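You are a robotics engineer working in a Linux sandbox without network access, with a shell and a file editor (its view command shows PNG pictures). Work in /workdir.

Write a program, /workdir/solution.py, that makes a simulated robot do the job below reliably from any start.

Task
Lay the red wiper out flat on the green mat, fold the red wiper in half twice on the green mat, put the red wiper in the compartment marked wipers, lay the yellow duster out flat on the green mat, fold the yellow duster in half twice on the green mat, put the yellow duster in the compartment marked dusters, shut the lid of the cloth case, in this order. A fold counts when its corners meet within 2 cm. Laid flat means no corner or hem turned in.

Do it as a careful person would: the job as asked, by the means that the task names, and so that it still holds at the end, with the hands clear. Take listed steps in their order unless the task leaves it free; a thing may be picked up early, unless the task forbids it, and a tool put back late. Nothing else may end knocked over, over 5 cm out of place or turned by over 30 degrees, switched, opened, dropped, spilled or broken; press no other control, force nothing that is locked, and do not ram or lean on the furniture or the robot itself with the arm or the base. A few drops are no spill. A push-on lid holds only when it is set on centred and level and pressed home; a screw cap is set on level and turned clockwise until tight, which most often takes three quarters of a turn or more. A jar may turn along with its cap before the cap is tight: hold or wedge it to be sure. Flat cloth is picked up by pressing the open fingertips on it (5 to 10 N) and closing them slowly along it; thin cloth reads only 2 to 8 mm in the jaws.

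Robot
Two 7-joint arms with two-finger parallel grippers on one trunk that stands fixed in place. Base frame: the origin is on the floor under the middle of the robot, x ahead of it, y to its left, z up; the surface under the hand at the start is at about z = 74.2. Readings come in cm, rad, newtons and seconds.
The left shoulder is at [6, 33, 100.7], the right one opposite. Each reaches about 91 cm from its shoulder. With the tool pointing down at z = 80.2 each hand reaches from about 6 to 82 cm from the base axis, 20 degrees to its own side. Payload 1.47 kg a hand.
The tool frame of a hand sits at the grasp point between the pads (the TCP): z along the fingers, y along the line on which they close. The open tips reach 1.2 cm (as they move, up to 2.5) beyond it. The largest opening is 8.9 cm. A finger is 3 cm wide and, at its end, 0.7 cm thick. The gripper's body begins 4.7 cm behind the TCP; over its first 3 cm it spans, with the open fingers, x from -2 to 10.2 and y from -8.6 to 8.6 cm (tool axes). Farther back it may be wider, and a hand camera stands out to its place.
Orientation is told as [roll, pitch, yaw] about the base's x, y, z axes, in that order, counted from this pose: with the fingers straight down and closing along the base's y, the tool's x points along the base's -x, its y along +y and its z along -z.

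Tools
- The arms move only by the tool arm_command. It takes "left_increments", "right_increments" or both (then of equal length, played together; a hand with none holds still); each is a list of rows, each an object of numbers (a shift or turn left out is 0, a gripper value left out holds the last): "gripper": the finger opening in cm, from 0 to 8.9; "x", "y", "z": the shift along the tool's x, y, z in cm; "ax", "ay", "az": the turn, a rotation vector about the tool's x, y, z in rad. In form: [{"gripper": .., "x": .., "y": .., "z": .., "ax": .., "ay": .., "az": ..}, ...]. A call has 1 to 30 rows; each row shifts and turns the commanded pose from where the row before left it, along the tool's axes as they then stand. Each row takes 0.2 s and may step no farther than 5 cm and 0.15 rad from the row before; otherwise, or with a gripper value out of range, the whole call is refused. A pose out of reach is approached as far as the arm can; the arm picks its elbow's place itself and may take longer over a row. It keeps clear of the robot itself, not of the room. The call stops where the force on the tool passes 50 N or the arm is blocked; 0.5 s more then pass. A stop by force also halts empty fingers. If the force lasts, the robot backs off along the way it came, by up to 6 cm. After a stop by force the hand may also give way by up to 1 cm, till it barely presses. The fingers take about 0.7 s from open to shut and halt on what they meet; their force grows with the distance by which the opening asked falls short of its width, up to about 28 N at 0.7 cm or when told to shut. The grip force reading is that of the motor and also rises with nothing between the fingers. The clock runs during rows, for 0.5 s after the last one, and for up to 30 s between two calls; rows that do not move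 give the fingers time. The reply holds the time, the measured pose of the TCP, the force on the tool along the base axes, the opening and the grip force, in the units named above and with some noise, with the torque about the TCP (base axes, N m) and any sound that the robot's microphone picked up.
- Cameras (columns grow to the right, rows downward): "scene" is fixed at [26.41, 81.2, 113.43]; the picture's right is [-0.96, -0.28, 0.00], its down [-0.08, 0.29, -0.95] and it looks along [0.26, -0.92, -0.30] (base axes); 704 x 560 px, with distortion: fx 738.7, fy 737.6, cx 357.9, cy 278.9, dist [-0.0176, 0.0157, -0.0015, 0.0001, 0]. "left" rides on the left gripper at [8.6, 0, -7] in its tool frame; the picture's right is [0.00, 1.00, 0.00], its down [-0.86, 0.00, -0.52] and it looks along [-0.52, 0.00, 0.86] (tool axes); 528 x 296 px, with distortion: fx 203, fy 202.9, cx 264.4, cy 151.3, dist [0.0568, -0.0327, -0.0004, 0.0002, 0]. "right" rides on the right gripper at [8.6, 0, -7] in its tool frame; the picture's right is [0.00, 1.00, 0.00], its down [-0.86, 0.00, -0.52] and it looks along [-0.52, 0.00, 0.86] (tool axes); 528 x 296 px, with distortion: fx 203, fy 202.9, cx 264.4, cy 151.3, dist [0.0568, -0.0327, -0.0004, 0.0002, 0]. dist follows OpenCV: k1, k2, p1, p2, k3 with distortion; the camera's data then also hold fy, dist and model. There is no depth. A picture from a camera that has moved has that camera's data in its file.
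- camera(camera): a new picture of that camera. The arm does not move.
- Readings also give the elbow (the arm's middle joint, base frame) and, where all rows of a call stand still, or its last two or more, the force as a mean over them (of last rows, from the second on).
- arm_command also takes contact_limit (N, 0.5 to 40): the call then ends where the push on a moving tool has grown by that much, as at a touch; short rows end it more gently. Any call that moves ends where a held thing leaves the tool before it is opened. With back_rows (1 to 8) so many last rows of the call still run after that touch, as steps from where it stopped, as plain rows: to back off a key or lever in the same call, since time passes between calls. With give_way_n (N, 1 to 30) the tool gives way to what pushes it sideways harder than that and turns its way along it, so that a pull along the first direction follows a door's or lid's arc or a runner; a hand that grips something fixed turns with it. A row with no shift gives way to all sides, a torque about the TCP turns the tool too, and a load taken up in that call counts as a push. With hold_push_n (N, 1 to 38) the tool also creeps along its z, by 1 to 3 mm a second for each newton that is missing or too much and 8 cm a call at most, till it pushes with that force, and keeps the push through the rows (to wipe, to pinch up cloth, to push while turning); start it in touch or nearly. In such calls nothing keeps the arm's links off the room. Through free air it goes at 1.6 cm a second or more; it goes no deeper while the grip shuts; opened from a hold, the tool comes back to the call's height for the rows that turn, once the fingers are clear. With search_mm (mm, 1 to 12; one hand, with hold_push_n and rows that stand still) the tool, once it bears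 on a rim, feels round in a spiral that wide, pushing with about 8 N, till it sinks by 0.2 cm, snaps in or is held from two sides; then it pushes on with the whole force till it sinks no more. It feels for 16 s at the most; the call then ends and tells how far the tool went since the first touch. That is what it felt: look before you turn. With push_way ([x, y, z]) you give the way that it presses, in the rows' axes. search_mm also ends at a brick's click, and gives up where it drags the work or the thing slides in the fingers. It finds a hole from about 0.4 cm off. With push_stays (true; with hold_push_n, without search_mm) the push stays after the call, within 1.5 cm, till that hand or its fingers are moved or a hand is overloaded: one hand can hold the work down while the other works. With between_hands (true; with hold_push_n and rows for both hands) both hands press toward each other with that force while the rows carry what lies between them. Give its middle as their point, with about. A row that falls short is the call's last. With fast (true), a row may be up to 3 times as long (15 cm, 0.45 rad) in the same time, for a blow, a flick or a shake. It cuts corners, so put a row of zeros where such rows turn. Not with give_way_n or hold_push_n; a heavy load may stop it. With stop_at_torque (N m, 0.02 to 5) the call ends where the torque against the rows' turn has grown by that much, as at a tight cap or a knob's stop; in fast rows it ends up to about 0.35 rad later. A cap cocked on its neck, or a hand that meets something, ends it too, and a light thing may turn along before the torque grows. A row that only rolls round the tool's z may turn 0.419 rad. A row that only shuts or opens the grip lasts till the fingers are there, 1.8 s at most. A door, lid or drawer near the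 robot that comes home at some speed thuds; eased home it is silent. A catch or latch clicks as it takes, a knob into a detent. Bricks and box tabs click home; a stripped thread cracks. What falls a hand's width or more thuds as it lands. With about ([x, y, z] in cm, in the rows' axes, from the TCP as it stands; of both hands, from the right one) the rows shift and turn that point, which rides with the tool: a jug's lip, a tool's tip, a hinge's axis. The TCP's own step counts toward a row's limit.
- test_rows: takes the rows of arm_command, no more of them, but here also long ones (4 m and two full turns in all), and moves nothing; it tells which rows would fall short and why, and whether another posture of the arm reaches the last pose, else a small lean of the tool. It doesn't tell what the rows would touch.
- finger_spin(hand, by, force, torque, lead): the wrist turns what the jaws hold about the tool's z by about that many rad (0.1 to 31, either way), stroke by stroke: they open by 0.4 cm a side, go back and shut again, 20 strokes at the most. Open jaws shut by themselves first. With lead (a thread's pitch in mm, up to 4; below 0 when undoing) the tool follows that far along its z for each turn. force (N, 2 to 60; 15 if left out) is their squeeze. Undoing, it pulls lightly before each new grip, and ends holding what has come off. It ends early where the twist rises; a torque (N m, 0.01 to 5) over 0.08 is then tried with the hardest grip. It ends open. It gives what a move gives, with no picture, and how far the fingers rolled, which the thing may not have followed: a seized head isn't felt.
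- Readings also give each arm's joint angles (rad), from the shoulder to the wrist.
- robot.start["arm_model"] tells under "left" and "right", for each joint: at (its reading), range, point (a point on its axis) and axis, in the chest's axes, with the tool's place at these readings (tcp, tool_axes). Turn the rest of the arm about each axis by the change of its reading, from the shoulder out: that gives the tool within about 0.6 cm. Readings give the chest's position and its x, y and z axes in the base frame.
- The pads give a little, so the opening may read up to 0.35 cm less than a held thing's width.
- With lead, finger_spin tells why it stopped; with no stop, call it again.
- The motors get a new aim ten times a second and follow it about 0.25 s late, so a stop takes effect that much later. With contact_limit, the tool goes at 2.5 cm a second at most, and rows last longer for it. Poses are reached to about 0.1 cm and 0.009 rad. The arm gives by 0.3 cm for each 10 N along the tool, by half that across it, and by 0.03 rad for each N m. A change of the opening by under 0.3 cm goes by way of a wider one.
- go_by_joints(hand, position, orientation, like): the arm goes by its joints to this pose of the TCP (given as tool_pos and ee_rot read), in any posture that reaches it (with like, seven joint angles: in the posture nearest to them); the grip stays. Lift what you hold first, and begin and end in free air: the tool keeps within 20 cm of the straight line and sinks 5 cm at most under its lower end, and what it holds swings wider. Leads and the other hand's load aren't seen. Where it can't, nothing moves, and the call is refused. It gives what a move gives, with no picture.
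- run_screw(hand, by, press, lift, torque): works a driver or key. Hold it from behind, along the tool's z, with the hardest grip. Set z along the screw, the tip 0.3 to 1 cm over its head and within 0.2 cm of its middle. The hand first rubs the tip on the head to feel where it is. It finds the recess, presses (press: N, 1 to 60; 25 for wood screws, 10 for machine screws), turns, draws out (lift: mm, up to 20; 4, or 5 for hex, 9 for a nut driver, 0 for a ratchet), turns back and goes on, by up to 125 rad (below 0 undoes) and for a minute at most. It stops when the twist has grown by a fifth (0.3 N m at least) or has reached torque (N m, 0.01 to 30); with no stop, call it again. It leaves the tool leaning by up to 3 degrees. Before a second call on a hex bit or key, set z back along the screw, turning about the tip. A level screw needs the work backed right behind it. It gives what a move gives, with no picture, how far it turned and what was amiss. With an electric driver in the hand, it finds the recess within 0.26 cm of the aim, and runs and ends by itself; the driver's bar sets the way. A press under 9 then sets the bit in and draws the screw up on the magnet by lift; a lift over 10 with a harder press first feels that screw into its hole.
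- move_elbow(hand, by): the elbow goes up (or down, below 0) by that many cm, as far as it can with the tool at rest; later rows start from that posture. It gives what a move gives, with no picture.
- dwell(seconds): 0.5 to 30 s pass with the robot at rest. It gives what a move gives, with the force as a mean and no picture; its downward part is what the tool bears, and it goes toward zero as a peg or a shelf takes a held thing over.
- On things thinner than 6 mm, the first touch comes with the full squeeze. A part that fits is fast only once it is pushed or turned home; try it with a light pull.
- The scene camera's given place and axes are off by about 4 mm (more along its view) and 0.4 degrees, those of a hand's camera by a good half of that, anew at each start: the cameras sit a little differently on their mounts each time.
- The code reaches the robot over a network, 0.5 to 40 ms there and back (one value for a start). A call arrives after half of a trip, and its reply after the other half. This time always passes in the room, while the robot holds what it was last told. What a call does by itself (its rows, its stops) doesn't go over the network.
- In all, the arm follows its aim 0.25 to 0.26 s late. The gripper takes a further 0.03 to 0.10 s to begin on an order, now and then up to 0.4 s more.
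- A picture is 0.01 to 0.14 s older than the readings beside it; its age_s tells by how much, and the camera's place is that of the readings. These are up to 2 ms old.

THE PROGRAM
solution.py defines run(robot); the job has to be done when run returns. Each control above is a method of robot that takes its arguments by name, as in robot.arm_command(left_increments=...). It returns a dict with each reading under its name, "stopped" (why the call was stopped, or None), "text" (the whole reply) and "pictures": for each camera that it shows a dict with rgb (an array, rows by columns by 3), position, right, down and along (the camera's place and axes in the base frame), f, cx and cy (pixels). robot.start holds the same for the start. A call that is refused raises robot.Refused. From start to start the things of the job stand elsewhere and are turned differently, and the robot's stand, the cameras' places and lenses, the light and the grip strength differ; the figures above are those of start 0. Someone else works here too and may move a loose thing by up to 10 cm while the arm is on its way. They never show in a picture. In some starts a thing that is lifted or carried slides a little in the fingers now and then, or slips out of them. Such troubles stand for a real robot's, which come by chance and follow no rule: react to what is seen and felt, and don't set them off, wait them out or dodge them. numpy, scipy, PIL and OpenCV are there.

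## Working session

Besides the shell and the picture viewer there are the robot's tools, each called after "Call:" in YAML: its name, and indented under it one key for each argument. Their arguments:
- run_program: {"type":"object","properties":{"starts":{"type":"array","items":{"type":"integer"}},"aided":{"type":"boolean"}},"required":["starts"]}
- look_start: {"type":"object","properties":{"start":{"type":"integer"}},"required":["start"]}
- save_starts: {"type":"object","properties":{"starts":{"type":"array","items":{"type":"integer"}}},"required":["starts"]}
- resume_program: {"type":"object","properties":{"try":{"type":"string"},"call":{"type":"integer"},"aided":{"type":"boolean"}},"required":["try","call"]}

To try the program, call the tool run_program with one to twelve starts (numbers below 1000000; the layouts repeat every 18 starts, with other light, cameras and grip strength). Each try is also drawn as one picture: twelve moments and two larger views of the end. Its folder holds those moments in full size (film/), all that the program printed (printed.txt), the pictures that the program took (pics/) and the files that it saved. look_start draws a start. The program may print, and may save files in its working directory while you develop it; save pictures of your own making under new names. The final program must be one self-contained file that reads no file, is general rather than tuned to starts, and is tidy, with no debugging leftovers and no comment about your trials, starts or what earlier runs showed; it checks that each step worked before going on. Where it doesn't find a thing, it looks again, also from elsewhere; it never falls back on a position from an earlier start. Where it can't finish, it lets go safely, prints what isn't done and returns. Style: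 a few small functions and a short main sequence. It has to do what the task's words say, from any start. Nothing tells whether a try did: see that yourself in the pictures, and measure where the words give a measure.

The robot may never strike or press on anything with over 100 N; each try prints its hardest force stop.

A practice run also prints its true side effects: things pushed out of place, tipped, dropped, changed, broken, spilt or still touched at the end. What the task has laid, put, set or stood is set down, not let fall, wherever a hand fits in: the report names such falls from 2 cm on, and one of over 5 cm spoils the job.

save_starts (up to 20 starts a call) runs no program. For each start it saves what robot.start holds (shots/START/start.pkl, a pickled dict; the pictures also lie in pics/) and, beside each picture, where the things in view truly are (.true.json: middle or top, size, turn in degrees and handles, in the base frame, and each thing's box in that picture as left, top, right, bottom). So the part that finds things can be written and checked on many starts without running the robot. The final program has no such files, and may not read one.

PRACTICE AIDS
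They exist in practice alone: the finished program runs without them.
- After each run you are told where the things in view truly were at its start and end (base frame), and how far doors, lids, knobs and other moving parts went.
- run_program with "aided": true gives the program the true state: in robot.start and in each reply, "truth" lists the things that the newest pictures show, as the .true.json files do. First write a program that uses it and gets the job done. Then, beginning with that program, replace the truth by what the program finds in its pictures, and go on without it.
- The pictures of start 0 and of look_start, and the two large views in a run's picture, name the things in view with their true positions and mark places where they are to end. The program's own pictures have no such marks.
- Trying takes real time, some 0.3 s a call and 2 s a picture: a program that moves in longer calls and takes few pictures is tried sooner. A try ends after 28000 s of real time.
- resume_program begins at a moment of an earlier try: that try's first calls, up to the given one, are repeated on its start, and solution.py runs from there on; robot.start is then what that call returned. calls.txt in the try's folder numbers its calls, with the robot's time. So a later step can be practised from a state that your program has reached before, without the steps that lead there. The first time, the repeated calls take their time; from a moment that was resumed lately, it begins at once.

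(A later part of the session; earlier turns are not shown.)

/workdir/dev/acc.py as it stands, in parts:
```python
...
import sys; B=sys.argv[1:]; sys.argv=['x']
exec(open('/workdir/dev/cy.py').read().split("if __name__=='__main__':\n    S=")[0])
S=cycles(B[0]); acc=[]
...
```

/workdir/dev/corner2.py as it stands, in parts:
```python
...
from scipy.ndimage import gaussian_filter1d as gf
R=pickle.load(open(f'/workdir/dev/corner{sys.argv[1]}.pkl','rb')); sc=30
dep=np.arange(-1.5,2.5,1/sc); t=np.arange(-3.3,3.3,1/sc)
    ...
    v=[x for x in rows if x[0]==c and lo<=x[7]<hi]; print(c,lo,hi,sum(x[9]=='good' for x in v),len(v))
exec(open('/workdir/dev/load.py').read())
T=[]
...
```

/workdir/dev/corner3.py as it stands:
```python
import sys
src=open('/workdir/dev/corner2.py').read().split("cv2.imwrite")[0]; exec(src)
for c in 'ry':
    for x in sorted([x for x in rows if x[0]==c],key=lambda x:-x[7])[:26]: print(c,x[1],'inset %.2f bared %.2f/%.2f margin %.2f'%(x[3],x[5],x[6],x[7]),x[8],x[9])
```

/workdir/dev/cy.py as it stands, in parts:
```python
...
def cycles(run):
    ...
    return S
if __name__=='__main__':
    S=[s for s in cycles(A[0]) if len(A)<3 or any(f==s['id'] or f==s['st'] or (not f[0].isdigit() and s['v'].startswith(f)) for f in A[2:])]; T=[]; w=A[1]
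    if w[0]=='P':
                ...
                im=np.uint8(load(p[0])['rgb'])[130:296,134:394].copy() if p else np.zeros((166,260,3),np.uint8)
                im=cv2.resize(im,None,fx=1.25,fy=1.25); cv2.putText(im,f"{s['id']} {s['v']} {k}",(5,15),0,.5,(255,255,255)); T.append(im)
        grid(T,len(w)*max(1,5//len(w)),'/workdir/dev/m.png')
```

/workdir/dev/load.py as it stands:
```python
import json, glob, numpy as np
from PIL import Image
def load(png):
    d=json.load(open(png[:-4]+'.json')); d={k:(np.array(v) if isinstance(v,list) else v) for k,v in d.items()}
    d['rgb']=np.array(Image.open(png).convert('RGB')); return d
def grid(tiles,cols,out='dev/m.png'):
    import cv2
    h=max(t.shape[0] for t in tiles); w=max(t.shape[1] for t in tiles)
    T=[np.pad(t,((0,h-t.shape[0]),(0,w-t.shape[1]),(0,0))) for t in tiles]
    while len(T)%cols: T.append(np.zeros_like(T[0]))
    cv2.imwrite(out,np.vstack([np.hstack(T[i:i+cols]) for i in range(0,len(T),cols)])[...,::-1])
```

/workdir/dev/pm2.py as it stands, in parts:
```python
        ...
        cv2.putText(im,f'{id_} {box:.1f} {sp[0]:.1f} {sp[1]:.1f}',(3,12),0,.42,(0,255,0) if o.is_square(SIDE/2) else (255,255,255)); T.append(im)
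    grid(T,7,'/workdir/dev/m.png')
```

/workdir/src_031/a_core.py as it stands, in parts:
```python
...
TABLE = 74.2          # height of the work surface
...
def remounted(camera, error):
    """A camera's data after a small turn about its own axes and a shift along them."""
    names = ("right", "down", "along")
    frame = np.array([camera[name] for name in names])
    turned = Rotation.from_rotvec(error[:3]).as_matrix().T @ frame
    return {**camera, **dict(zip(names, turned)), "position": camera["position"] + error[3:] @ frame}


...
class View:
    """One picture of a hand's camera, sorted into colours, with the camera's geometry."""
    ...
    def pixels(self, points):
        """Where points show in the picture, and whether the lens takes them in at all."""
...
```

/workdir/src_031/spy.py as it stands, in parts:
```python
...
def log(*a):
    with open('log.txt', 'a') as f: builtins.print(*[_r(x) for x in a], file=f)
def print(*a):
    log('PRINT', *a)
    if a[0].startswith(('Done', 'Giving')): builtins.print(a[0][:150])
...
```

Call:
run_program:
  starts: [0,1,2,3,4,7,8,9,10,13,14,15]
  aided: true

```text
start 0: the program ran to its end; ended at 1324 s after 612 calls; force stops 0; side effects: none; picture: runs/032_start0/film.png
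truly, at the start (base frame, cm): red wiper middle [48.5, 18.7, 75.9]; green mat top [58.7, -14.0, 74.2], turned -90.0 degrees; compartment marked wipers top [71.9, -22.1, 74.6], turned 113.0 degrees; yellow duster middle [67.9, 23.5, 76.0]; compartment marked dusters top [54.5, -29.7, 74.6], turned 113.0 degrees; cloth case lid middle [57.8, -13.5, 88.9], turned to 110.0 degrees (shut 0.0, open 110.0); cloth case middle [63.2, -25.9, 76.4], turned 113.0 degrees
truly, at the end (base frame, cm): red wiper middle [46.9, -2.4, 74.9]; green mat top [58.7, -14.0, 74.2], turned -90.0 degrees; compartment marked wipers top [47.3, -60.7, 74.4], turned -90.0 degrees; yellow duster middle [67.9, 23.5, 75.9]; compartment marked dusters top [66.3, -60.7, 74.4], turned -90.0 degrees
truly, parts that move: cloth case lid turns from 0 (shut) to 110 (open) degrees: 110 at the start, 110 to 110 on the way, 110 at the end

start 1: the program ran to its end; ended at 1262 s after 592 calls; force stops 0; side effects: wc duster is still touched; picture: runs/032_start1/film.png
truly, at the start (base frame, cm): red wiper middle [43.1, 23.7, 76.0]; green mat top [53.8, -9.0, 74.2], turned -90.0 degrees; compartment marked wipers top [41.0, -49.5, 74.5], turned -8.0 degrees; yellow duster middle [67.2, 27.4, 75.8]; compartment marked dusters top [43.6, -30.7, 74.6], turned -8.0 degrees; cloth case lid middle [55.7, -42.0, 88.8], turned to 110.0 degrees (shut 0.0, open 110.0); cloth case middle [42.3, -40.1, 76.4], turned -8.0 degrees
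truly, at the end (base frame, cm): red wiper middle [43.1, 23.7, 76.0]; green mat top [53.8, -9.0, 74.2], turned -90.0 degrees; compartment marked wipers top [42.3, -56.1, 74.4], turned -90.0 degrees; yellow duster middle [56.3, 2.2, 76.3]; compartment marked dusters top [61.3, -55.9, 74.4], turned -90.0 degrees; probe fixture leaflet middle [61.9, 21.0, 52.3], turned -90.0 degrees
truly, parts that move: cloth case lid turns from 0 (shut) to 110 (open) degrees: 110 at the start, 110 to 110 on the way, 110 at the end

start 2: the program ran to its end; ended at 1134 s after 541 calls; force stops 0; side effects: none; picture: runs/032_start2/film.png
truly, at the start (base frame, cm): red wiper middle [30.3, 44.1, 76.2]; green mat top [43.8, 11.0, 74.2], turned -90.0 degrees; compartment marked wipers top [43.7, -28.5, 74.4], turned -106.0 degrees; yellow duster middle [58.2, 44.0, 76.0]; compartment marked dusters top [61.9, -33.7, 74.4], turned -106.0 degrees; cloth case middle [52.8, -31.1, 76.2], turned -106.0 degrees
truly, at the end (base frame, cm): red wiper middle [30.3, 44.1, 76.2]; green mat top [43.8, 11.0, 74.2], turned -90.0 degrees; compartment marked wipers top [44.9, -29.9, 74.5], turned 0.0 degrees; yellow duster middle [48.8, 22.7, 75.9]; compartment marked dusters top [44.8, -10.9, 74.6], turned 0.0 degrees; cloth case lid middle [58.4, -20.4, 88.8], turned to 110.0 degrees (shut 0.0, open 110.0)
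truly, parts that move: cloth case lid turns from 0 (shut) to 110 (open) degrees: 110 at the start, 98.5 to 110 on the way, 110 at the end

start 3: the program ran to its end; ended at 1075 s after 485 calls; force stops 0; side effects: wc wiper is still touched; picture: runs/032_start3/film.png
truly, at the start (base frame, cm): red wiper middle [33.7, 24.1, 76.1]; green mat top [43.8, -14.0, 74.2], turned -90.0 degrees; compartment marked wipers top [40.0, -30.2, 74.6], turned -28.0 degrees; yellow duster middle [56.7, 27.2, 75.5]; compartment marked dusters top [49.0, -13.5, 74.6], turned -28.0 degrees; cloth case lid middle [56.4, -28.3, 88.9], turned to 110.0 degrees (shut 0.0, open 110.0); cloth case middle [44.5, -21.9, 76.4], turned -28.0 degrees
truly, at the end (base frame, cm): red wiper middle [53.3, 1.1, 75.6]; green mat top [43.8, -14.0, 74.2], turned -90.0 degrees; compartment marked wipers top [32.3, -60.5, 74.4], turned -90.0 degrees; yellow duster middle [56.7, 27.2, 75.5]; compartment marked dusters top [51.3, -60.4, 74.4], turned -90.0 degrees
truly, parts that move: cloth case lid turns from 0 (shut) to 110 (open) degrees: 110 at the start, 110 to 110 on the way, 110 at the end

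start 4: the program ran to its end; ended at 1360 s after 633 calls; force stops 0; side effects: wc duster is still touched; picture: runs/032_start4/film.png
truly, at the start (base frame, cm): red wiper middle [41.8, 29.9, 76.0]; green mat top [53.8, -9.0, 74.2], turned -90.0 degrees; compartment marked wipers top [63.1, -26.8, 74.6], turned -155.0 degrees; yellow duster middle [64.9, 25.8, 76.0]; compartment marked dusters top [71.1, -44.0, 74.5], turned -155.0 degrees; cloth case lid middle [54.9, -41.2, 88.8], turned to 110.0 degrees (shut 0.0, open 110.0); cloth case middle [67.1, -35.4, 76.4], turned -155.0 degrees
truly, at the end (base frame, cm): red wiper middle [41.8, 29.9, 76.0]; green mat top [53.8, -9.0, 74.2], turned -90.0 degrees; compartment marked wipers top [42.4, -55.7, 74.4], turned -90.0 degrees; yellow duster middle [50.4, -3.7, 74.9]; compartment marked dusters top [61.4, -55.6, 74.4], turned -90.0 degrees
truly, parts that move: cloth case lid turns from 0 (shut) to 110 (open) degrees: 110 at the start, 110 to 110 on the way, 110 at the end

start 7: the program ran to its end; ended at 1181 s after 545 calls; force stops 0; side effects: none; picture: runs/032_start7/film.png
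truly, at the start (base frame, cm): red wiper middle [39.5, 33.1, 75.9]; green mat top [48.8, -4.0, 74.2], turned -90.0 degrees; compartment marked wipers top [62.7, -32.1, 74.6], turned 154.0 degrees; yellow duster middle [61.4, 27.5, 76.0]; compartment marked dusters top [54.3, -49.2, 74.5], turned 154.0 degrees; cloth case lid middle [46.3, -34.8, 88.8], turned to 110.0 degrees (shut 0.0, open 110.0); cloth case middle [58.5, -40.7, 76.4], turned 154.0 degrees
truly, at the end (base frame, cm): red wiper middle [39.5, 33.1, 75.9]; green mat top [48.8, -4.0, 74.2], turned -90.0 degrees; compartment marked wipers top [45.1, -31.7, 74.6], turned 0.0 degrees; yellow duster middle [44.5, -12.7, 75.4]; compartment marked dusters top [45.0, -12.7, 74.6], turned 0.0 degrees; cloth case lid middle [58.6, -22.2, 88.9], turned to 110.0 degrees (shut 0.0, open 110.0); cloth case middle [45.1, -22.2, 76.4], turned 0.0 degrees
truly, parts that move: cloth case lid turns from 0 (shut) to 110 (open) degrees: 110 at the start, 110 to 110 on the way, 110 at the end

start 8: the program ran to its end; ended at 1241 s after 567 calls; force stops 0; side effects: none; picture: runs/032_start8/film.png
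truly, at the start (base frame, cm): red wiper middle [35.8, 27.7, 75.9]; green mat top [48.8, -9.0, 74.2], turned -90.0 degrees; compartment marked wipers top [46.6, -35.9, 74.6], turned 5.0 degrees; yellow duster middle [60.5, 26.7, 76.1]; compartment marked dusters top [45.0, -16.9, 74.6], turned 5.0 degrees; cloth case lid middle [59.3, -25.2, 88.9], turned to 110.0 degrees (shut 0.0, open 110.0); cloth case middle [45.8, -26.4, 76.4], turned 5.0 degrees
truly, at the end (base frame, cm): red wiper middle [49.6, -4.2, 74.5]; green mat top [48.8, -9.0, 74.2], turned -90.0 degrees; compartment marked wipers top [37.3, -55.8, 74.4], turned -90.0 degrees; yellow duster middle [60.5, 26.7, 76.1]; compartment marked dusters top [56.3, -55.7, 74.4], turned -90.0 degrees
truly, parts that move: cloth case lid turns from 0 (shut) to 110 (open) degrees: 110 at the start, 110 to 110 on the way, 110 at the end

start 9: the program ran to its end; ended at 1186 s after 551 calls; force stops 0; side effects: wc duster is still touched; picture: runs/032_start9/film.png
truly, at the start (base frame, cm): red wiper middle [45.4, 18.0, 75.9]; green mat top [58.8, -14.0, 74.2], turned -90.0 degrees; compartment marked wipers top [72.1, -13.6, 74.6], turned -167.0 degrees; yellow duster middle [67.2, 21.4, 75.8]; compartment marked dusters top [76.5, -32.0, 74.6], turned -167.0 degrees; cloth case lid middle [61.1, -25.9, 88.9], turned to 110.0 degrees (shut 0.0, open 110.0); cloth case middle [74.3, -22.8, 76.4], turned -167.0 degrees
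truly, at the end (base frame, cm): red wiper middle [45.4, 18.0, 75.9]; green mat top [58.8, -14.0, 74.2], turned -90.0 degrees; compartment marked wipers top [47.3, -60.9, 74.4], turned -90.0 degrees; yellow duster middle [54.9, -0.2, 75.6]; compartment marked dusters top [66.3, -60.9, 74.4], turned -90.0 degrees; probe fixture leaflet middle [66.9, 16.0, 52.3], turned -90.0 degrees
truly, parts that move: cloth case lid turns from 0 (shut) to 110 (open) degrees: 110 at the start, 96.2 to 110 on the way, 110 at the end

start 10: the program ran to its end; ended at 1132 s after 519 calls; force stops 0; side effects: wc duster is still touched; picture: runs/032_start10/film.png
truly, at the start (base frame, cm): red wiper middle [41.6, 31.8, 75.6]; green mat top [53.7, -4.0, 74.2], turned -90.0 degrees; compartment marked wipers top [54.9, -18.3, 74.6], turned 29.0 degrees; yellow duster middle [63.4, 32.0, 75.8]; compartment marked dusters top [45.7, -1.7, 74.6], turned 29.0 degrees; cloth case lid middle [62.2, -3.5, 88.9], turned to 110.0 degrees (shut 0.0, open 110.0); cloth case middle [50.3, -10.0, 76.4], turned 29.0 degrees
truly, at the end (base frame, cm): red wiper middle [41.6, 31.8, 75.6]; green mat top [53.7, -4.0, 74.2], turned -90.0 degrees; compartment marked wipers top [42.3, -50.8, 74.4], turned -90.0 degrees; yellow duster middle [67.1, -1.4, 75.4]; compartment marked dusters top [61.3, -50.7, 74.4], turned -90.0 degrees; cloth case middle [51.8, -50.8, 76.2], turned -90.0 degrees
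truly, parts that move: cloth case lid turns from 0 (shut) to 110 (open) degrees: 110 at the start, 110 to 110 on the way, 110 at the end

start 13: the program ran to its end; ended at 1224 s after 563 calls; force stops 1, the hardest at 50 N; side effects: none; picture: runs/032_start13/film.png
truly, at the start (base frame, cm): red wiper middle [46.0, 31.0, 76.0]; green mat top [58.8, -4.0, 74.2], turned -90.0 degrees; compartment marked wipers top [62.7, -48.6, 74.5], turned 7.0 degrees; yellow duster middle [68.6, 36.2, 75.8]; compartment marked dusters top [60.4, -29.7, 74.6], turned 7.0 degrees; cloth case lid middle [75.0, -37.6, 88.8], turned to 110.0 degrees (shut 0.0, open 110.0); cloth case middle [61.5, -39.2, 76.4], turned 7.0 degrees
truly, at the end (base frame, cm): red wiper middle [44.1, -9.4, 76.7]; green mat top [58.8, -4.0, 74.2], turned -90.0 degrees; compartment marked wipers top [45.5, -12.9, 74.6], turned 180.0 degrees; yellow duster middle [68.6, 36.2, 75.8]; compartment marked dusters top [45.5, -31.9, 74.6], turned 180.0 degrees; cloth case lid middle [32.0, -22.4, 88.9], turned to 110.0 degrees (shut 0.0, open 110.0); cloth case middle [45.5, -22.4, 76.4], turned 180.0 degrees
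truly, parts that move: cloth case lid turns from 0 (shut) to 110 (open) degrees: 110 at the start, 110 to 110 on the way, 110 at the end

start 14: the program ran to its end; ended at 1371 s after 663 calls; force stops 0; side effects: none; picture: runs/032_start14/film.png
truly, at the start (base frame, cm): red wiper middle [40.0, 35.6, 76.2]; green mat top [53.7, 1.0, 74.2], turned -90.0 degrees; compartment marked wipers top [73.5, -45.7, 74.4], turned 72.0 degrees; yellow duster middle [67.6, 38.7, 75.8]; compartment marked dusters top [55.4, -39.9, 74.4], turned 72.0 degrees; cloth case lid middle [68.5, -29.9, 88.7], turned to 110.0 degrees (shut 0.0, open 110.0)
truly, at the end (base frame, cm): red wiper middle [40.0, 35.6, 76.2]; green mat top [53.7, 1.0, 74.2], turned -90.0 degrees; compartment marked wipers top [45.1, -29.5, 74.6], turned 0.0 degrees; yellow duster middle [44.8, -10.5, 75.4]; compartment marked dusters top [45.1, -10.5, 74.6], turned 0.0 degrees; cloth case lid middle [58.7, -20.0, 88.9], turned to 110.0 degrees (shut 0.0, open 110.0); cloth case middle [45.1, -20.0, 76.4], turned 0.0 degrees
truly, parts that move: cloth case lid turns from 0 (shut) to 110 (open) degrees: 110 at the start, 110 to 110 on the way, 110 at the end

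start 15: the program ran to its end; ended at 1298 s after 597 calls; force stops 0; side effects: wc duster is still touched; picture: runs/032_start15/film.png
truly, at the start (base frame, cm): red wiper middle [35.9, 26.4, 76.0]; compartment marked wipers top [56.3, -14.2, 74.6], turned 174.0 degrees; yellow duster middle [56.9, 20.0, 75.8]; compartment marked dusters top [54.3, -33.1, 74.6], turned 174.0 degrees; cloth case lid middle [41.9, -22.2, 88.9], turned to 110.0 degrees (shut 0.0, open 110.0); cloth case middle [55.3, -23.7, 76.4], turned 174.0 degrees
truly, at the end (base frame, cm): red wiper middle [35.9, 26.4, 76.0]; green mat top [48.8, -14.0, 74.2], turned -90.0 degrees; compartment marked wipers top [37.6, -61.0, 74.4], turned -90.0 degrees; yellow duster middle [55.6, 1.5, 75.1]; compartment marked dusters top [56.6, -61.0, 74.4], turned -90.0 degrees
truly, parts that move: cloth case lid turns from 0 (shut) to 110 (open) degrees: 110 at the start, 110 to 110 on the way, 110 at the end
```

```bash
cd /workdir; for d in $(ls -d runs/032_* | sort -t t -k3 -n); do echo "-- $d"; grep -E '^(VARIANT|HEMS|PRINT the|>> stow|>> fold_second|CRASH|SNAP o)' $d/log.txt | awk '/^VARIANT/{printf "\n%s", $3} /^HEMS/{printf " b%s",$3} /^PRINT/{printf " | %s", substr($0,7,60)} /^>> stow/{printf " STOW"} /CRASH/{print}'; echo; done; python3 dev/corner.py 032 >/dev/null; python3 dev/corner3.py 032
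```

```text
-- runs/032_start0

'Nn', b0.0 b1.15 | the red cloth: a move was stopped (stopped in row 3 (right h
'Ow', b0.0 b0.9 b1.22 STOW | the mat only
'Nw', b0.0 b0.7 b1.35 | the red cloth: the packet's corners do not meet; laying it o
-- runs/032_start1

'Ow', b0.0 b1.17 | the yellow cloth: the packet's corners do not meet; laying i
'Nw', b0.0 b0.82 b1.3 STOW | the yellow cloth: the packet's corners do not meet; laying i
-- runs/032_start2

'Nw', b0.0 b1.05 | the yellow cloth: the packet's corners do not meet; laying i
'On', b0.0 b0.6 b1.1 STOW | the mat only
'Nn', b0.0 b1.23 STOW | the stowed
-- runs/032_start3

'Ow', b0.0 b0.85 b1.35 | the red cloth: the packet's corners do not meet; laying it o
-- runs/032_start4

'Nw', b0.0 b1.41 b0.85 b1.35 | the yellow cloth: the packet's corners do not meet; laying i
'On', b0.0 b0.95 | the yellow cloth: a move was stopped (stopped in row 3 (righ
'Nn', b0.0 b0.98 | the yellow cloth: a move was stopped (stopped in row 3 (righ
'Ow', b0.0 b1.05 | the yellow cloth: a move was stopped (stopped in row 3 (righ
'Nw', b0.0 b0.95 | the yellow cloth: the jaws do not hold both hems; laying it 
-- runs/032_start7

'On', b0.65 b1.37 STOW | the mat only
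'Nn', b0.0 b0.9 b1.08 STOW | the stowed
-- runs/032_start8

'Nw', b0.0 b0.9 b1.3 | the red cloth: the packet's corners do not meet; laying it o
'On', b0.0 b1.7 b0.85 b1.55 b0.9 b1.45 | the red cloth: the strip's lower hem cannot be bared; laying
-- runs/032_start9

'On', b0.0 b1.3 STOW | the mat only
'Nn', b0.0 b0.68 b1.4 STOW | the stowed
-- runs/032_start10

'Nn', b0.0 b1.1 STOW | the stowed
-- runs/032_start13

'On', b0.0 b1.7 b1.25 STOW | the mat only
'Nn', b0.0 b1.05 | the red cloth: a move was stopped (stopped in row 3 (right h
'Ow', b0.0 b1.35 STOW | the red cloth: the packet's corners do not meet; laying it o
-- runs/032_start14

'Nn', b0.0 b0.95 STOW | the stowed
'Ow', b0.0 b1.65 b0.9 b1.45 b0.93 STOW | the mat only
'Nw', b0.0 b0.6 b1.2 STOW | the stowed
-- runs/032_start15

'Ow', | the yellow cloth: the corners of the first fold do not meet;
'Ow', b0.0 b0.9 b1.35 | the yellow cloth: a move was stopped (stopped in row 3 (righ
'Nw', b0.0 b0.75 b1.5 b1.05 | the yellow cloth: a move was stopped (stopped in row 3 (righ
'On', b0.0 b0.72 b1.55 b1.0 STOW | the mat onlyTraceback (most recent call last):
  File "/workdir/dev/corner.py", line 28, in <module>
    dp=[f'{d}/'+L[j+1].split()[2] for j in range(i,i+12) if L[j]=='SNAP d']
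                                                            ~^^^
IndexError: list index out of range
Traceback (most recent call last):
  File "/workdir/dev/corner3.py", line 2, in <module>
    src=open('/workdir/dev/corner2.py').read().split("cv2.imwrite")[0]; exec(src)
                                                                        ~~~~^^^^^
  File "<string>", line 3, in <module>
FileNotFoundError: [Errno 2] No such file or directory: '/workdir/dev/corner032.pkl'
```

```bash
cd /workdir; grep -h -B7 'PRINT the .* a move was stopped' runs/032_start{0,4,13}/log.txt | sed -E 's/q=\[[^]]*\] ez=[0-9]+//g' | cut -c1-330; echo; grep -h 'a move was stopped' runs/032_*/log.txt | cut -c1-250 | sort | uniq -c; echo; grep -n -i 'force' runs/032_start13/log.txt | cut -c1-400 | head -5
```

```text
SNAP o
#367 pic pics/418_right.png [51.35, -15.29, 77.01, 0.99, 0.24, 0.38] 4.45
#368 t=815.2 real=2098  l:[59.29,-3.47,76.89] f=[-0.7,1.0,8.3] w=0.8  r:[51.75,-15.55,77.08] f=[1.2,-3.7,8.4] w=0.12  
#369 t=815.9 real=2102  l:[59.29,-3.47,76.89] f=[-1.8,1.7,9.2] w=0.8  r:[51.75,-15.55,77.08] f=[2.4,-4.1,7.9] w=0.12  
#370 t=817.0 real=2109  l:[59.22,-3.42,77.88] f=[-0.5,-0.3,1.7] w=0.2  r:[51.46,-15.27,78.06] f=[-0.1,0.1,0.3] w=0.09  stopped in row 3 (right hand): the held thing left the tool; the commanded pose is now the measured one
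SNAP d
#371 pic pics/422_right.png [51.46, -15.27, 78.06, 0.99, 0.25, 0.38] 0.09
PRINT the red cloth: a move was stopped (stopped in row 3 (right hand): the held thing left the tool; the commanded pose is now the measured one); laying it out anew
--
SNAP o
#305 pic pics/352_right.png [48.31, -10.86, 77.09, 1.12, 0.19, 0.41] 4.44
#306 t=662.2 real=1640  l:[54.26,1.64,76.9] f=[-4.3,2.6,10.2] w=0.81  r:[48.13,-10.98,77.15] f=[0.5,2.2,2.4] w=0.0  
#307 t=662.9 real=1643  l:[54.26,1.64,76.9] f=[-4.1,1.9,9.6] w=0.81  r:[48.13,-10.97,77.15] f=[1.1,1.7,1.2] w=0.0  
#308 t=664.1 real=1649  l:[54.17,1.75,78.14] f=[-0.8,-0.3,0.6] w=0.18  r:[48.11,-10.94,78.67] f=[0.7,-0.1,0.5] w=0.0  stopped in row 3 (right hand): the held thing left the tool; the commanded pose is now the measured one
SNAP d
#309 pic pics/356_right.png [48.11, -10.94, 78.67, 1.12, 0.2, 0.4] 0.0
PRINT the yellow cloth: a move was stopped (stopped in row 3 (right hand): the held thing left the tool; the commanded pose is now the measured one); laying it out anew
--
SNAP o
#486 pic pics/542_right.png [47.77, -10.82, 77.07, 1.11, 0.2, 0.41] 4.46
#487 t=1056.0 real=2620  l:[54.12,1.82,76.89] f=[-2.8,2.6,8.8] w=0.79  r:[47.48,-10.84,77.05] f=[-5.6,-0.2,8.4] w=0.0  
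#488 t=1056.8 real=2625  l:[54.12,1.82,76.89] f=[-3.5,0.6,8.8] w=0.79  r:[47.48,-10.84,77.05] f=[-5.7,0.0,8.4] w=0.0  
#489 t=1057.8 real=2632  l:[54.07,1.99,77.43] f=[0.1,-1.0,1.1] w=0.19  r:[47.7,-10.91,77.99] f=[-0.5,1.1,-0.3] w=0.0  stopped in row 3 (right hand): the held thing left the tool; the commanded pose is now the measured one
SNAP d
#490 pic pics/546_right.png [47.7, -10.91, 77.99, 1.11, 0.21, 0.4] 0.0
PRINT the yellow cloth: a move was stopped (stopped in row 3 (right hand): the held thing left the tool; the commanded pose is now the measured one); laying it out anew
--
SNAP o
#557 pic pics/615_right.png [47.75, -10.93, 76.89, 1.1, 0.2, 0.41] 5.61
#558 t=1204.4 real=3052  l:[54.22,1.26,76.94] f=[-1.8,-0.4,7.0] w=0.92  r:[47.62,-10.89,77.09] f=[-3.6,-1.4,9.5] w=0.16  
#559 t=1205.1 real=3056  l:[54.22,1.26,76.94] f=[-1.1,-0.8,7.0] w=0.92  r:[47.62,-10.89,77.09] f=[-4.5,-1.4,10.3] w=0.16  
#560 t=1206.3 real=3063  l:[54.06,1.44,78.15] f=[1.1,0.3,0.5] w=0.27  r:[47.71,-10.92,78.46] f=[0.5,0.4,0.2] w=0.09  stopped in row 3 (right hand): the held thing left the tool; the commanded pose is now the measured one
SNAP d
#561 pic pics/619_right.png [47.71, -10.92, 78.46, 1.11, 0.2, 0.4] 0.09
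PRINT the yellow cloth: a move was stopped (stopped in row 3 (right hand): the held thing left the tool; the commanded pose is now the measured one); laying it out anew
--
SNAP o
#421 pic pics/472_right.png [51.98, -8.61, 77.09, 1.12, 0.19, 0.4] 4.38
#422 t=933.3 real=2580  l:[58.38,3.63,76.89] f=[0.7,1.0,9.3] w=0.8  r:[51.86,-8.7,77.06] f=[-3.4,-0.4,7.5] w=0.0  
#423 t=934.1 real=2584  l:[58.38,3.63,76.89] f=[0.7,0.2,9.5] w=0.8  r:[51.86,-8.7,77.06] f=[-3.2,-1.5,7.6] w=0.0  
#424 t=935.2 real=2592  l:[57.99,3.8,77.45] f=[-0.3,0.0,-0.1] w=0.18  r:[51.91,-8.65,78.06] f=[0.1,-0.4,0.0] w=0.0  stopped in row 3 (right hand): the held thing left the tool; the commanded pose is now the measured one
SNAP d
#425 pic pics/476_right.png [51.91, -8.65, 78.06, 1.11, 0.2, 0.4] 0.0
PRINT the red cloth: a move was stopped (stopped in row 3 (right hand): the held thing left the tool; the commanded pose is now the measured one); laying it out anew

      2 PRINT laying out the yellow cloth: a move was stopped (stopped in row 3 (right hand): the held thing left the tool; the commanded pose is now the measured one); going on
      1 PRINT move_case: a move was stopped (stopped in row 22 (right hand): the held thing left the tool; the commanded pose is now the measured one); trying again
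      1 PRINT move_case: a move was stopped (stopped in row 23 (right hand): the held thing left the tool; the commanded pose is now the measured one); trying again
      1 PRINT move_case: a move was stopped (stopped in row 25 (right hand): the held thing left the tool; the commanded pose is now the measured one); trying again
      1 PRINT move_case: a move was stopped (stopped in row 5 (right hand): the force on the tool passed its limit at 50 N (the readings are from after the stop); the commanded pose is now the measured one); trying again
      1 PRINT move_case: a move was stopped (stopped in row 8 (right hand): the held thing left the tool; the commanded pose is now the measured one); trying again
      1 PRINT move_case: a move was stopped (stopped in row 9 (right hand): the held thing left the tool; the commanded pose is now the measured one); trying again
      2 PRINT the red cloth: a move was stopped (stopped in row 3 (right hand): the held thing left the tool; the commanded pose is now the measured one); laying it out anew
      5 PRINT the yellow cloth: a move was stopped (stopped in row 3 (right hand): the held thing left the tool; the commanded pose is now the measured one); laying it out anew

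138:#107 t=237.2 real=603  l:[39.38,11.57,110.78] f=[0.6,-1.9,0.1] w=0.23 q=[0.2,-0.3,0.3,1.9,0.1,1.5,0.7] ez=130 r:[39.51,-15.59,110.66] f=[0.0,2.2,-0.2] w=0.2 q=[-1.0,1.0,2.2,1.9,-0.8,1.9,-2.5] ez=119 stopped in row 6 (left hand): the force on the tool changed by as much as was asked; the commanded pose now li
175:#135 t=299.1 real=805  l:[39.44,12.64,110.8] f=[0.0,-1.7,0.4] w=0.19 q=[0.3,-0.3,0.2,1.9,0.1,1.5,0.8] ez=130 r:[39.47,-16.68,110.74] f=[-0.4,2.3,0.6] w=0.4 q=[0.1,-0.4,0.3,2.0,0.1,1.5,-1.0] ez=130 stopped in row 6 (left hand): the force on the tool changed by as much as was asked; the commanded pose now li
209:#160 t=355.8 real=965  l:[39.56,13.88,110.8] f=[-0.1,-3.1,0.2] w=0.4 q=[0.3,-0.3,0.2,1.9,0.0,1.5,0.6] ez=130 r:[39.32,-17.78,110.72] f=[0.3,1.8,0.1] w=0.25 q=[0.3,-0.4,0.1,2.0,0.0,1.5,-1.3] ez=130 stopped in row 8 (left hand): the force on the tool changed by as much as was asked; the commanded pose now li
229:#174 t=389.1 real=1075  l:[70.94,10.04,110.69] f=[-0.4,-1.7,-0.5] w=0.27 q=[0.1,0.6,0.3,1.0,-0.2,1.3,-1.1] ez=123 r:[71.27,-14.01,110.71] f=[0.1,1.6,0.2] w=0.36 q=[0.5,0.6,-0.3,1.0,0.2,1.3,1.8] ez=122 stopped in row 4 (left hand): the force on the tool changed by as much as was asked; the commanded pose now li
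249:#188 t=422.8 real=1181  l:[39.37,9.64,110.67] f=[0.4,-0.5,-1.0] w=0.41 q=[0.3,-0.2,0.3,1.9,0.1,1.5,2.2] ez=131 r:[39.62,-13.53,110.73] f=[-0.1,0.1,-0.6] w=0.51 q=[0.9,-0.3,-0.3,1.9,-0.1,1.5,2.2] ez=130 stopped in row 4 (left hand): the force on the tool changed by as much as was asked; the commanded pose now li
```

```bash
cd /workdir; grep -B22 -A12 'passed its limit' runs/032_start13/log.txt | sed -E 's/ ez=[0-9]+//g' | cut -c1-300 | head -40; echo ------; grep -B12 -m1 'passed its limit' runs/031_start1013/log.txt | cut -c1-330; sed -i 's/for j in range(i,i+12) if/for j in range(i,min(i+12,len(L))) if/' dev/corner.py; python3 dev/corner.py 032 >/dev/null; python3 dev/corner3.py 032
```

```text
#502 t=1095.0 real=3084  l:[52.59,14.73,78.17] f=[0.2,-1.4,0.0] w=0.22 q=[0.3,0.4,0.0,2.1,-0.0,0.7,2.0] r:[52.66,0.33,78.34] f=[-0.1,0.9,-0.6] w=0.25 q=[0.0,0.6,0.6,2.0,0.3,0.4,1.8] 
JAWS [0.22, 0.25]
#503 t=1095.9 real=3088  l:[52.6,14.72,78.06] f=[-0.1,-0.5,-0.3] w=1.84 q=[0.3,0.4,0.0,2.1,-0.0,0.6,2.0] r:[52.75,0.2,78.32] f=[0.1,-0.8,0.5] w=1.78 q=[0.0,0.6,0.6,2.0,0.3,0.4,1.8] 
#504 t=1098.1 real=3095  l:[54.89,14.61,88.48] f=[0.0,0.0,-0.9] w=1.84 q=[0.3,0.3,0.0,2.0,-0.0,0.9,1.9] r:[54.81,0.61,88.23] f=[0.0,0.1,0.1] w=1.78 q=[-0.0,0.4,0.6,1.9,0.3,0.7,1.9] 
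#505 t=1103.0 real=3099  l:[48.05,49.74,110.01] f=[0.4,0.8,-0.2] w=1.84 q=[-0.0,-0.1,-0.3,1.8,-0.0,1.5,-0.4] r:[41.94,7.4,90.65] f=[-0.1,-0.6,-1.3] w=1.78 q=[0.3,0.2,0.6,2.1,-0.6,0.8,1.3] 
#506 t=1104.3 real=3100  r:[41.95,7.37,90.66] f=[-0.7,0.4,-1.1] w=8.86 q=[0.3,0.2,0.6,2.1,-0.6,0.8,1.3] 
#507 pic pics/561_right.png [41.95, 7.37, 90.66, 3.14, 0.35, -0.0] 8.86
== find_cloth area=217 whole=True mid=[47.63, 7.76] short=15.2/15.5 size=[14.63, 15.05, 15.58, 14.81] blunt=1 flaw=15.52 skew=-1.25
CLOSE [40.51, 0.26] 74.8
#508 t=1111.0 real=3107  l:[48.06,50.17,110.29] f=[-1.4,0.2,0.6] w=1.84 q=[-0.0,-0.1,-0.3,1.7,-0.0,1.5,-0.4] r:[47.99,2.23,83.87] f=[-0.3,0.0,-0.3] w=8.86 q=[-0.1,1.0,1.1,1.5,-0.6,1.4,-2.1] 
#509 pic pics/563_right.png [47.99, 2.23, 83.87, 6.29, -0.35, 0.0] 8.86
#510 t=1113.7 real=3110  r:[48.12,2.1,105.66] f=[-0.1,-0.1,0.7] w=8.86 q=[0.0,0.8,1.2,1.0,-0.5,1.9,-2.1] 
>> stow
#511 t=1120.8 real=3116  l:[48.04,49.86,110.31] f=[0.4,1.0,0.0] w=1.84 q=[-0.0,-0.1,-0.3,1.7,-0.0,1.5,-0.4] r:[54.75,-50.27,114.81] f=[-0.3,-0.6,-0.7] w=8.86 q=[-2.2,0.4,2.0,1.8,-0.3,1.2,-0.1] 
#512 pic pics/566_right.png [54.75, -50.27, 114.81, 3.15, 0.35, 0.0] 8.86
== fit_case [56.5, -50.38, 4.72, 1.92] [[56.8, -50.3, 76.2], -90.0]
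>> carry_case
#513 t=1125.6 real=3121  l:[48.08,49.99,110.08] f=[0.2,0.9,0.1] w=2.85 q=[-0.0,-0.1,-0.3,1.7,-0.0,1.5,-0.4] r:[56.54,-52.21,84.65] f=[-0.8,-0.9,0.4] w=2.85 q=[-1.3,0.8,1.2,1.9,-0.8,1.1,-1.4] 
#514 pic pics/568_right.png [56.54, -52.21, 84.65, 4.72, -0.0, -0.0] 2.85
#515 t=1128.9 real=3125  r:[56.51,-52.41,78.74] f=[0.8,0.3,-0.2] w=2.85 q=[-1.3,0.9,1.1,1.9,-0.9,1.0,-1.4] 
#516 t=1130.1 real=3126  r:[56.61,-52.37,78.76] f=[3.8,-0.6,0.4] w=0.32 q=[-1.3,0.9,1.1,1.9,-0.9,1.0,-1.4] 
#517 t=1131.2 real=3127  r:[56.48,-52.45,80.58] f=[0.1,-1.0,-11.2] w=0.28 q=[-1.3,0.8,1.1,1.9,-0.9,1.0,-1.4] 
#518 t=1132.5 real=3129  r:[57.65,-45.8,80.79] f=[-0.2,-0.3,0.9] w=0.43 q=[-1.2,0.8,1.1,1.9,-0.9,1.0,-1.3] stopped in row 5 (right hand): the force on the tool passed its limit at 50 N (the readings are from after the
PRINT move_case: a move was stopped (stopped in row 5 (right hand): the force on the tool passed its limit at 50 N (the readings are from after the stop); the commanded pose is now the measured one); trying again
#519 t=1133.7 real=3130  r:[57.68,-45.8,80.79] f=[-1.4,0.5,0.7] w=0.43 q=[-1.2,0.8,1.1,1.9,-0.9,1.0,-1.3] stopped in row 1 (right hand): the force on the tool changed by as much as was asked; the commanded pose now l
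#520 t=1134.6 real=3131  l:[48.05,50.05,110.07] f=[-0.4,0.2,0.0] w=2.85 q=[-0.0,-0.1,-0.3,1.7,-0.0,1.5,-0.4] r:[57.68,-45.8,80.78] f=[0.4,0.9,0.1] w=2.46 q=[-1.2,0.8,1.1,1.9,-0.9,1.0,-1.3] 
#521 t=1136.7 real=3133  l:[48.04,50.05,110.07] f=[1.2,-0.1,0.6] w=2.85 q=[-0.0,-0.1,-0.3,1.7,-0.0,1.5,-0.4] r:[57.74,-45.91,108.04] f=[0.3,0.4,0.0] w=2.46 q=[-1.3,0.6,1.4,1.4,-0.6,1.6,-1.5] 
#522 t=1139.8 real=3136  r:[47.85,-52.02,110.31] f=[0.1,0.4,-0.5] w=2.46 q=[-2.2,0.2,1.9,1.7,-0.2,1.5,-0.2] 
#523 t=1142.9 real=3138 go_by_joints r:[48.01,-51.98,110.15] f=[-0.1,0.3,-0.7] w=2.46 q=[-0.4,-0.1,-0.0,1.7,-0.0,1.5,-0.4] 
#524 t=1144.4 real=3139  l:[48.04,50.03,110.22] f=[0.6,-0.1,-0.2] w=2.85 q=[-0.0,-0.1,-0.3,1.7,-0.0,1.5,-0.4] r:[54.88,-50.36,114.83] f=[0.5,-0.7,-0.7] w=2.46 q=[-0.4,-0.1,-0.0,1.7,0.1,1.2,-0.4] 
#525 t=1145.5 real=3140  r:[54.86,-50.36,114.85] f=[-0.2,0.5,0.0] w=8.89 q=[-0.4,-0.1,-0.0,1.7,0.1,1.2,-0.4] 
#526 pic pics/580_right.png [54.86, -50.36, 114.85, 3.14, 0.35, -0.0] 8.89
== fit_case [56.9, -46.81, 4.73, 1.92] [[57.2, -46.7, 76.2], -90.0]
>> carry_case
#527 t=1150.3 real=3146  l:[48.03,50.03,110.22] f=[-0.5,-0.2,-0.7] w=2.85 q=[-0.0,-0.1,-0.3,1.7,-0.0,1.5,-0.4] r:[56.89,-48.83,84.53] f=[0.2,0.4,-0.3] w=2.75 q=[-0.4,0.4,0.1,2.0,-0.0,0.8,-1.9] 
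#528 pic pics/582_right.png [56.89, -48.83, 84.53, 4.73, 0.0, 0.01] 2.75
------
#621 t=1411.4 real=3205  r:[45.39,-5.77,116.38] f=[-0.1,0.6,0.4] w=8.84 q=[0.3,-0.2,0.4,1.8,-0.1,1.3,0.7] ez=131 
#622 pic pics/681_right.png [45.39, -5.77, 116.38, 3.14, 0.35, 0.0] 8.84
== find_cloth area=194 whole=True mid=[56.74, 5.66] short=26.1/20.8 size=[14.25, 16.51, 10.25, 15.62] blunt=2 flaw=26.12 skew=-9.16
#623 t=1413.9 real=3207  l:[47.95,49.97,110.17] f=[0.1,-1.3,0.0] w=4.4 q=[0.1,-0.1,-0.5,1.7,-0.0,1.5,-0.3] ez=131 r:[43.76,-33.19,115.15] f=[-0.3,0.2,-0.2] w=8.87 q=[0.2,-0.6,-0.1,2.2,-0.1,1.2,0.1] ez=128 
#624 pic pics/683_right.png [43.76, -33.19, 115.15, 3.14, 0.35, 0.0] 8.87
== fit_case [45.55, -32.93, 3.14, 1.92]
>> carry_case
#625 t=1417.4 real=3210  l:[48.05,50.03,110.2] f=[-0.1,0.2,0.1] w=2.8 q=[0.1,-0.1,-0.5,1.7,-0.0,1.5,-0.4] ez=130 r:[43.59,-33.12,84.18] f=[-1.2,-0.9,0.7] w=2.84 q=[0.2,-0.1,-0.2,2.6,-0.0,0.7,0.0] ez=130 
#626 pic pics/685_right.png [43.59, -33.12, 84.18, 3.14, 0.0, 0.0] 2.84
#627 t=1420.6 real=3212  r:[43.62,-32.84,78.68] f=[0.0,-0.1,0.1] w=2.84 q=[0.2,0.1,-0.2,2.6,0.0,0.5,0.0] ez=130 
#628 t=1421.7 real=3212  r:[43.58,-32.89,78.67] f=[-0.2,-1.7,0.6] w=0.33 q=[0.2,0.1,-0.2,2.6,0.0,0.5,-0.0] ez=130 
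#629 t=1422.8 real=3213  r:[43.42,-32.86,80.91] f=[0.3,-0.3,-10.9] w=0.27 q=[0.2,-0.0,-0.2,2.6,-0.0,0.6,0.0] ez=130 
#630 t=1426.9 real=3217  r:[59.03,-49.06,80.89] f=[-0.1,0.1,0.9] w=0.4 q=[-0.2,0.5,-0.1,1.9,0.0,0.8,-1.2] ez=125 stopped in row 18 (right hand): the force on the tool passed its limit at 50 N (the readings are from after th
r 13#421 inset 0.50 bared 1.05/1.48 margin 0.97 0 stop
r 0#367 inset 1.03 bared 1.15/1.53 margin 0.32 0 stop
r 0#442 inset 1.17 bared 1.22/1.30 margin -0.02 0.37 good
r 13#285 inset 1.15 bared 1.25/1.45 margin -0.08 0.26 good
r 3#134 inset 1.17 bared 1.35/1.33 margin -0.17 0.36 pack
r 13#491 inset 1.90 bared 1.35/1.60 margin -0.35 0.25 good
r 8#141 inset 1.97 bared 1.30/1.48 margin -0.67 0.73 pack
r 0#593 inset 1.58 bared 1.35/1.28 margin -0.90 0.43 pack
y 10#247 inset 0.35 bared 1.10/1.60 margin 1.25 0.34 good
y 7#483 inset 0.32 bared 1.08/1.50 margin 1.08 0.35 good
y 9#180 inset 0.63 bared 1.30/1.75 margin 1.07 0.33 good
y 2#466 inset 0.55 bared 1.23/1.53 margin 0.95 0.37 good
y 14#416 inset 0.33 bared 0.93/1.37 margin 0.90 0.37 good
y 7#370 inset 0.48 bared 1.37/1.48 margin 0.90 0.27 good
y 15#474 inset 0.47 bared 1.00/1.35 margin 0.78 0.33 good
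y 2#322 inset 0.68 bared 1.10/1.40 margin 0.65 0.34 good
y 4#305 inset 0.90 bared 0.95/1.60 margin 0.63 0 stop
y 14#603 inset 1.05 bared 1.20/1.67 margin 0.57 0.36 good
y 4#486 inset 0.68 bared 0.98/1.32 margin 0.48 0 stop
y 14#187 inset 0.63 bared 0.95/1.12 margin 0.45 0.29 good
y 1#249 inset 1.48 bared 1.17/1.58 margin 0.00 0.42 pack
y 15#313 inset 1.58 bared 1.35/1.67 margin -0.02 0 stop
y 9#306 inset 0.72 bared 1.40/1.25 margin -0.10 0.37 good
y 4#557 inset 1.63 bared 1.05/1.62 margin -0.13 0 stop
y 15#394 inset 1.62 bared 1.05/1.50 margin -0.23 0 stop
y 1#469 inset 1.92 bared 1.30/1.65 margin -0.38 0.3 good
y 4#184 inset 1.65 bared 1.35/1.48 margin -0.43 0.29 pack
y 4#629 inset 1.43 bared 0.95/1.42 margin -0.53 0.22 jaws
y 2#198 inset 1.42 bared 1.05/0.98 margin -0.72 0.41 pack
```

```bash
cd /workdir; cat > dev/od.py <<'E'
import pickle,sys,numpy as np,cv2
exec(open('/workdir/dev/load.py').read())
R=pickle.load(open(f'/workdir/dev/corner{sys.argv[1]}.pkl','rb')); T=[]
for i in sys.argv[2:]:
    r=[r for r in R if r['id']==i][0]
    print(i,r['fs'],r['q'],np.round(r['mv'],2),r['w1'],'cz %.2f'%r['cz'])
    for k in 'od':
        im=np.uint8(np.clip(load(r[k])['rgb'][130:250,164:364].astype(float)*1.4,0,255)); im=cv2.resize(im,None,fx=2,fy=2,interpolation=cv2.INTER_CUBIC)
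        cv2.putText(im,f"{i} {k} {r['res']}",(4,14),0,.5,(255,255,255)); T.append(im)
grid(T,4,'/workdir/dev/m.png')
E
python3 dev/od.py 032 13#421 0#367 4#305 4#486 10#247 7#483 13#285 14#187
```

```text
13#421 [[-2.9, -2.0, 10.0], [-3.4, -0.4, 7.5]] [-0.3, 0.5, 0.7, 2.3, 0.1, 0.1, 2.2] [-0.13  0.07 -0.03] 0.0 cz 0.15
0#367 [[-4.1, -1.6, 9.2], [1.2, -3.7, 8.4]] [-0.2, 0.4, 0.6, 2.4, 0.8, 0.1, 1.6] [ 0.   -0.48  0.07] 0.12 cz 0.07
4#305 [[-1.9, -1.4, 7.5], [0.5, 2.2, 2.4]] [-0.1, 0.3, 0.5, 2.4, 0.9, 0.1, 1.5] [-0.19  0.11  0.06] 0.0 cz 0.15
4#486 [[-1.4, 1.3, 8.7], [-5.6, -0.2, 8.4]] [0.0, 0.3, 0.5, 2.4, 1.0, 0.1, 1.5] [-0.15  0.25 -0.02] 0.0 cz 0.13
10#247 [[-1.9, -0.5, 7.1], [-0.7, -2.1, 8.4]] [-0.3, 0.4, 0.8, 2.5, 0.3, 0.0, 2.1] [ 0.09 -0.11 -0.02] 0.34 cz 0.17
7#483 [[0.9, -1.0, 7.4], [-1.8, 0.4, 8.0]] [-1.8, -0.4, 2.3, 2.4, 1.5, 0.5, 1.3] [-0.05  0.13  0.09] 0.38 cz 0.06
13#285 [[-3.8, -0.3, 8.7], [-3.0, 0.0, 9.1]] [0.5, 0.4, 0.1, 2.3, 1.1, 0.2, 1.5] [ 0.04 -0.06  0.21] 0.31 cz 0.20
14#187 [[0.0, -2.1, 9.5], [-2.0, -0.8, 8.0]] [-0.3, 0.4, 0.8, 2.4, 0.3, 0.0, 2.0] [0.02 0.14 0.05] 0.3 cz 0.10
```

View /workdir/dev/m.png

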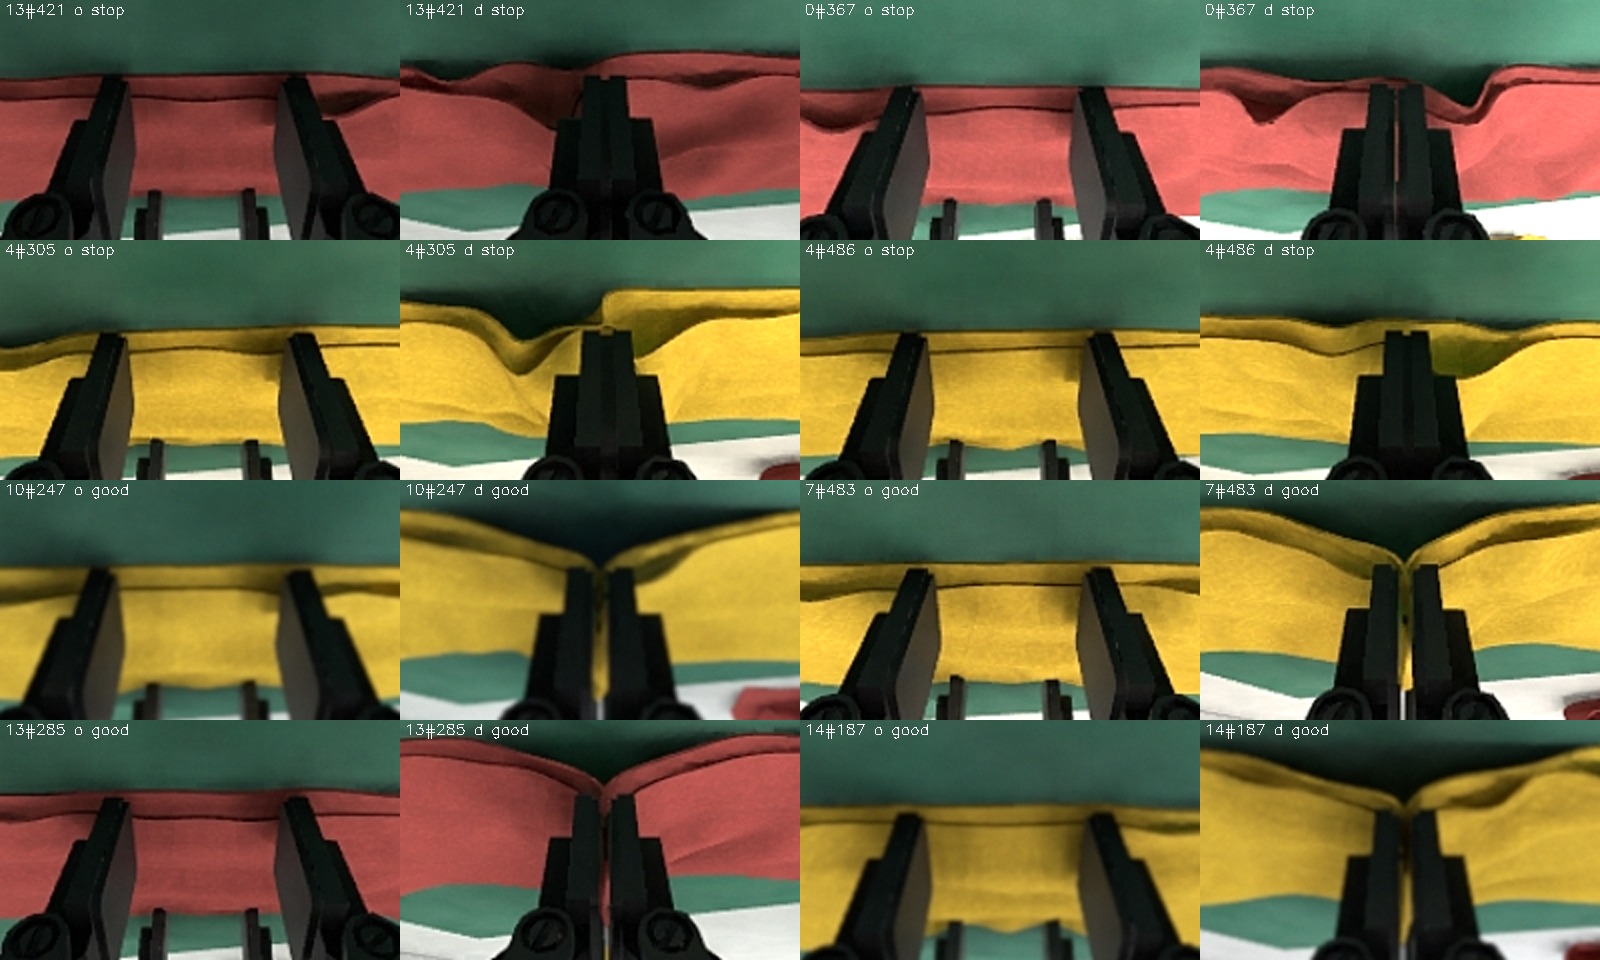

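```bash
cd /workdir; ls runs/032_start4 | head; sed -n 303,307p runs/032_start4/calls.txt | cut -c1-400; cat > dev/sc.py <<'E'
# sc.py RUN letters [filter] : scene snaps
import sys; B=sys.argv[1:]; sys.argv=['x']
exec(open('/workdir/dev/cy.py').read().split("if __name__=='__main__':\n    S=")[0])
T=[]
for s in cycles(B[0]):
    if B[1][0] not in s['snap'] or (len(B)>2 and not any(f==s['id'] or s['v'].startswith(f) and not f[0].isdigit() for f in B[2:])): continue
    L=open(f"/workdir/runs/{B[0]}_start{s['st']}/log.txt").read().split('\n'); p0=s['snap'][B[1][0]][0].split('/')[-1]
    i=[j for j,l in enumerate(L) if p0 in l][0]; H=[np.array(eval(x)) for x in re.findall(r'\[.*?\]',L[i+1])]
    c=(H[0]+H[1])[:3]/2; sense=1 if c[0]<44 else -1
    for k in B[1]:
        cam=load(s['snap'][k][0]); v=View(cam); mid=np.array([c[0]+sense*(5 if k in 'abc' else 0),H[0][1]+1,TABLE+7.5])
        u=v.pixels(mid[None])[0][0]; sc=2.0*np.linalg.norm(cam['position']-mid)/85
        M=np.float32([[sc,0,175-sc*u[0]],[0,sc,150-sc*u[1]]]); im=cv2.warpAffine(np.uint8(cam['rgb']),M,(350,300),flags=cv2.INTER_CUBIC)
        g=im.mean(-1,keepdims=True); im=np.uint8(np.clip(im*1.15+1.0*(g-cv2.GaussianBlur(g,(0,0),4)[...,None]),0,255)).copy()
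        cv2.putText(im,f"{s['id']} {s['v']} {k}",(4,14),0,.5,(255,255,255)); T.append(im)
grid(T,6,'/workdir/dev/m.png')
E
python3 dev/sc.py 032 abc Nn On
```

```text
calls.txt
film
film.png
log.txt
pics
printed.txt
solution.py
303 652.1 s arm_command
304 653.3 s arm_command
305 653.6 s camera
306 662.2 s arm_command
307 662.9 s arm_command
```

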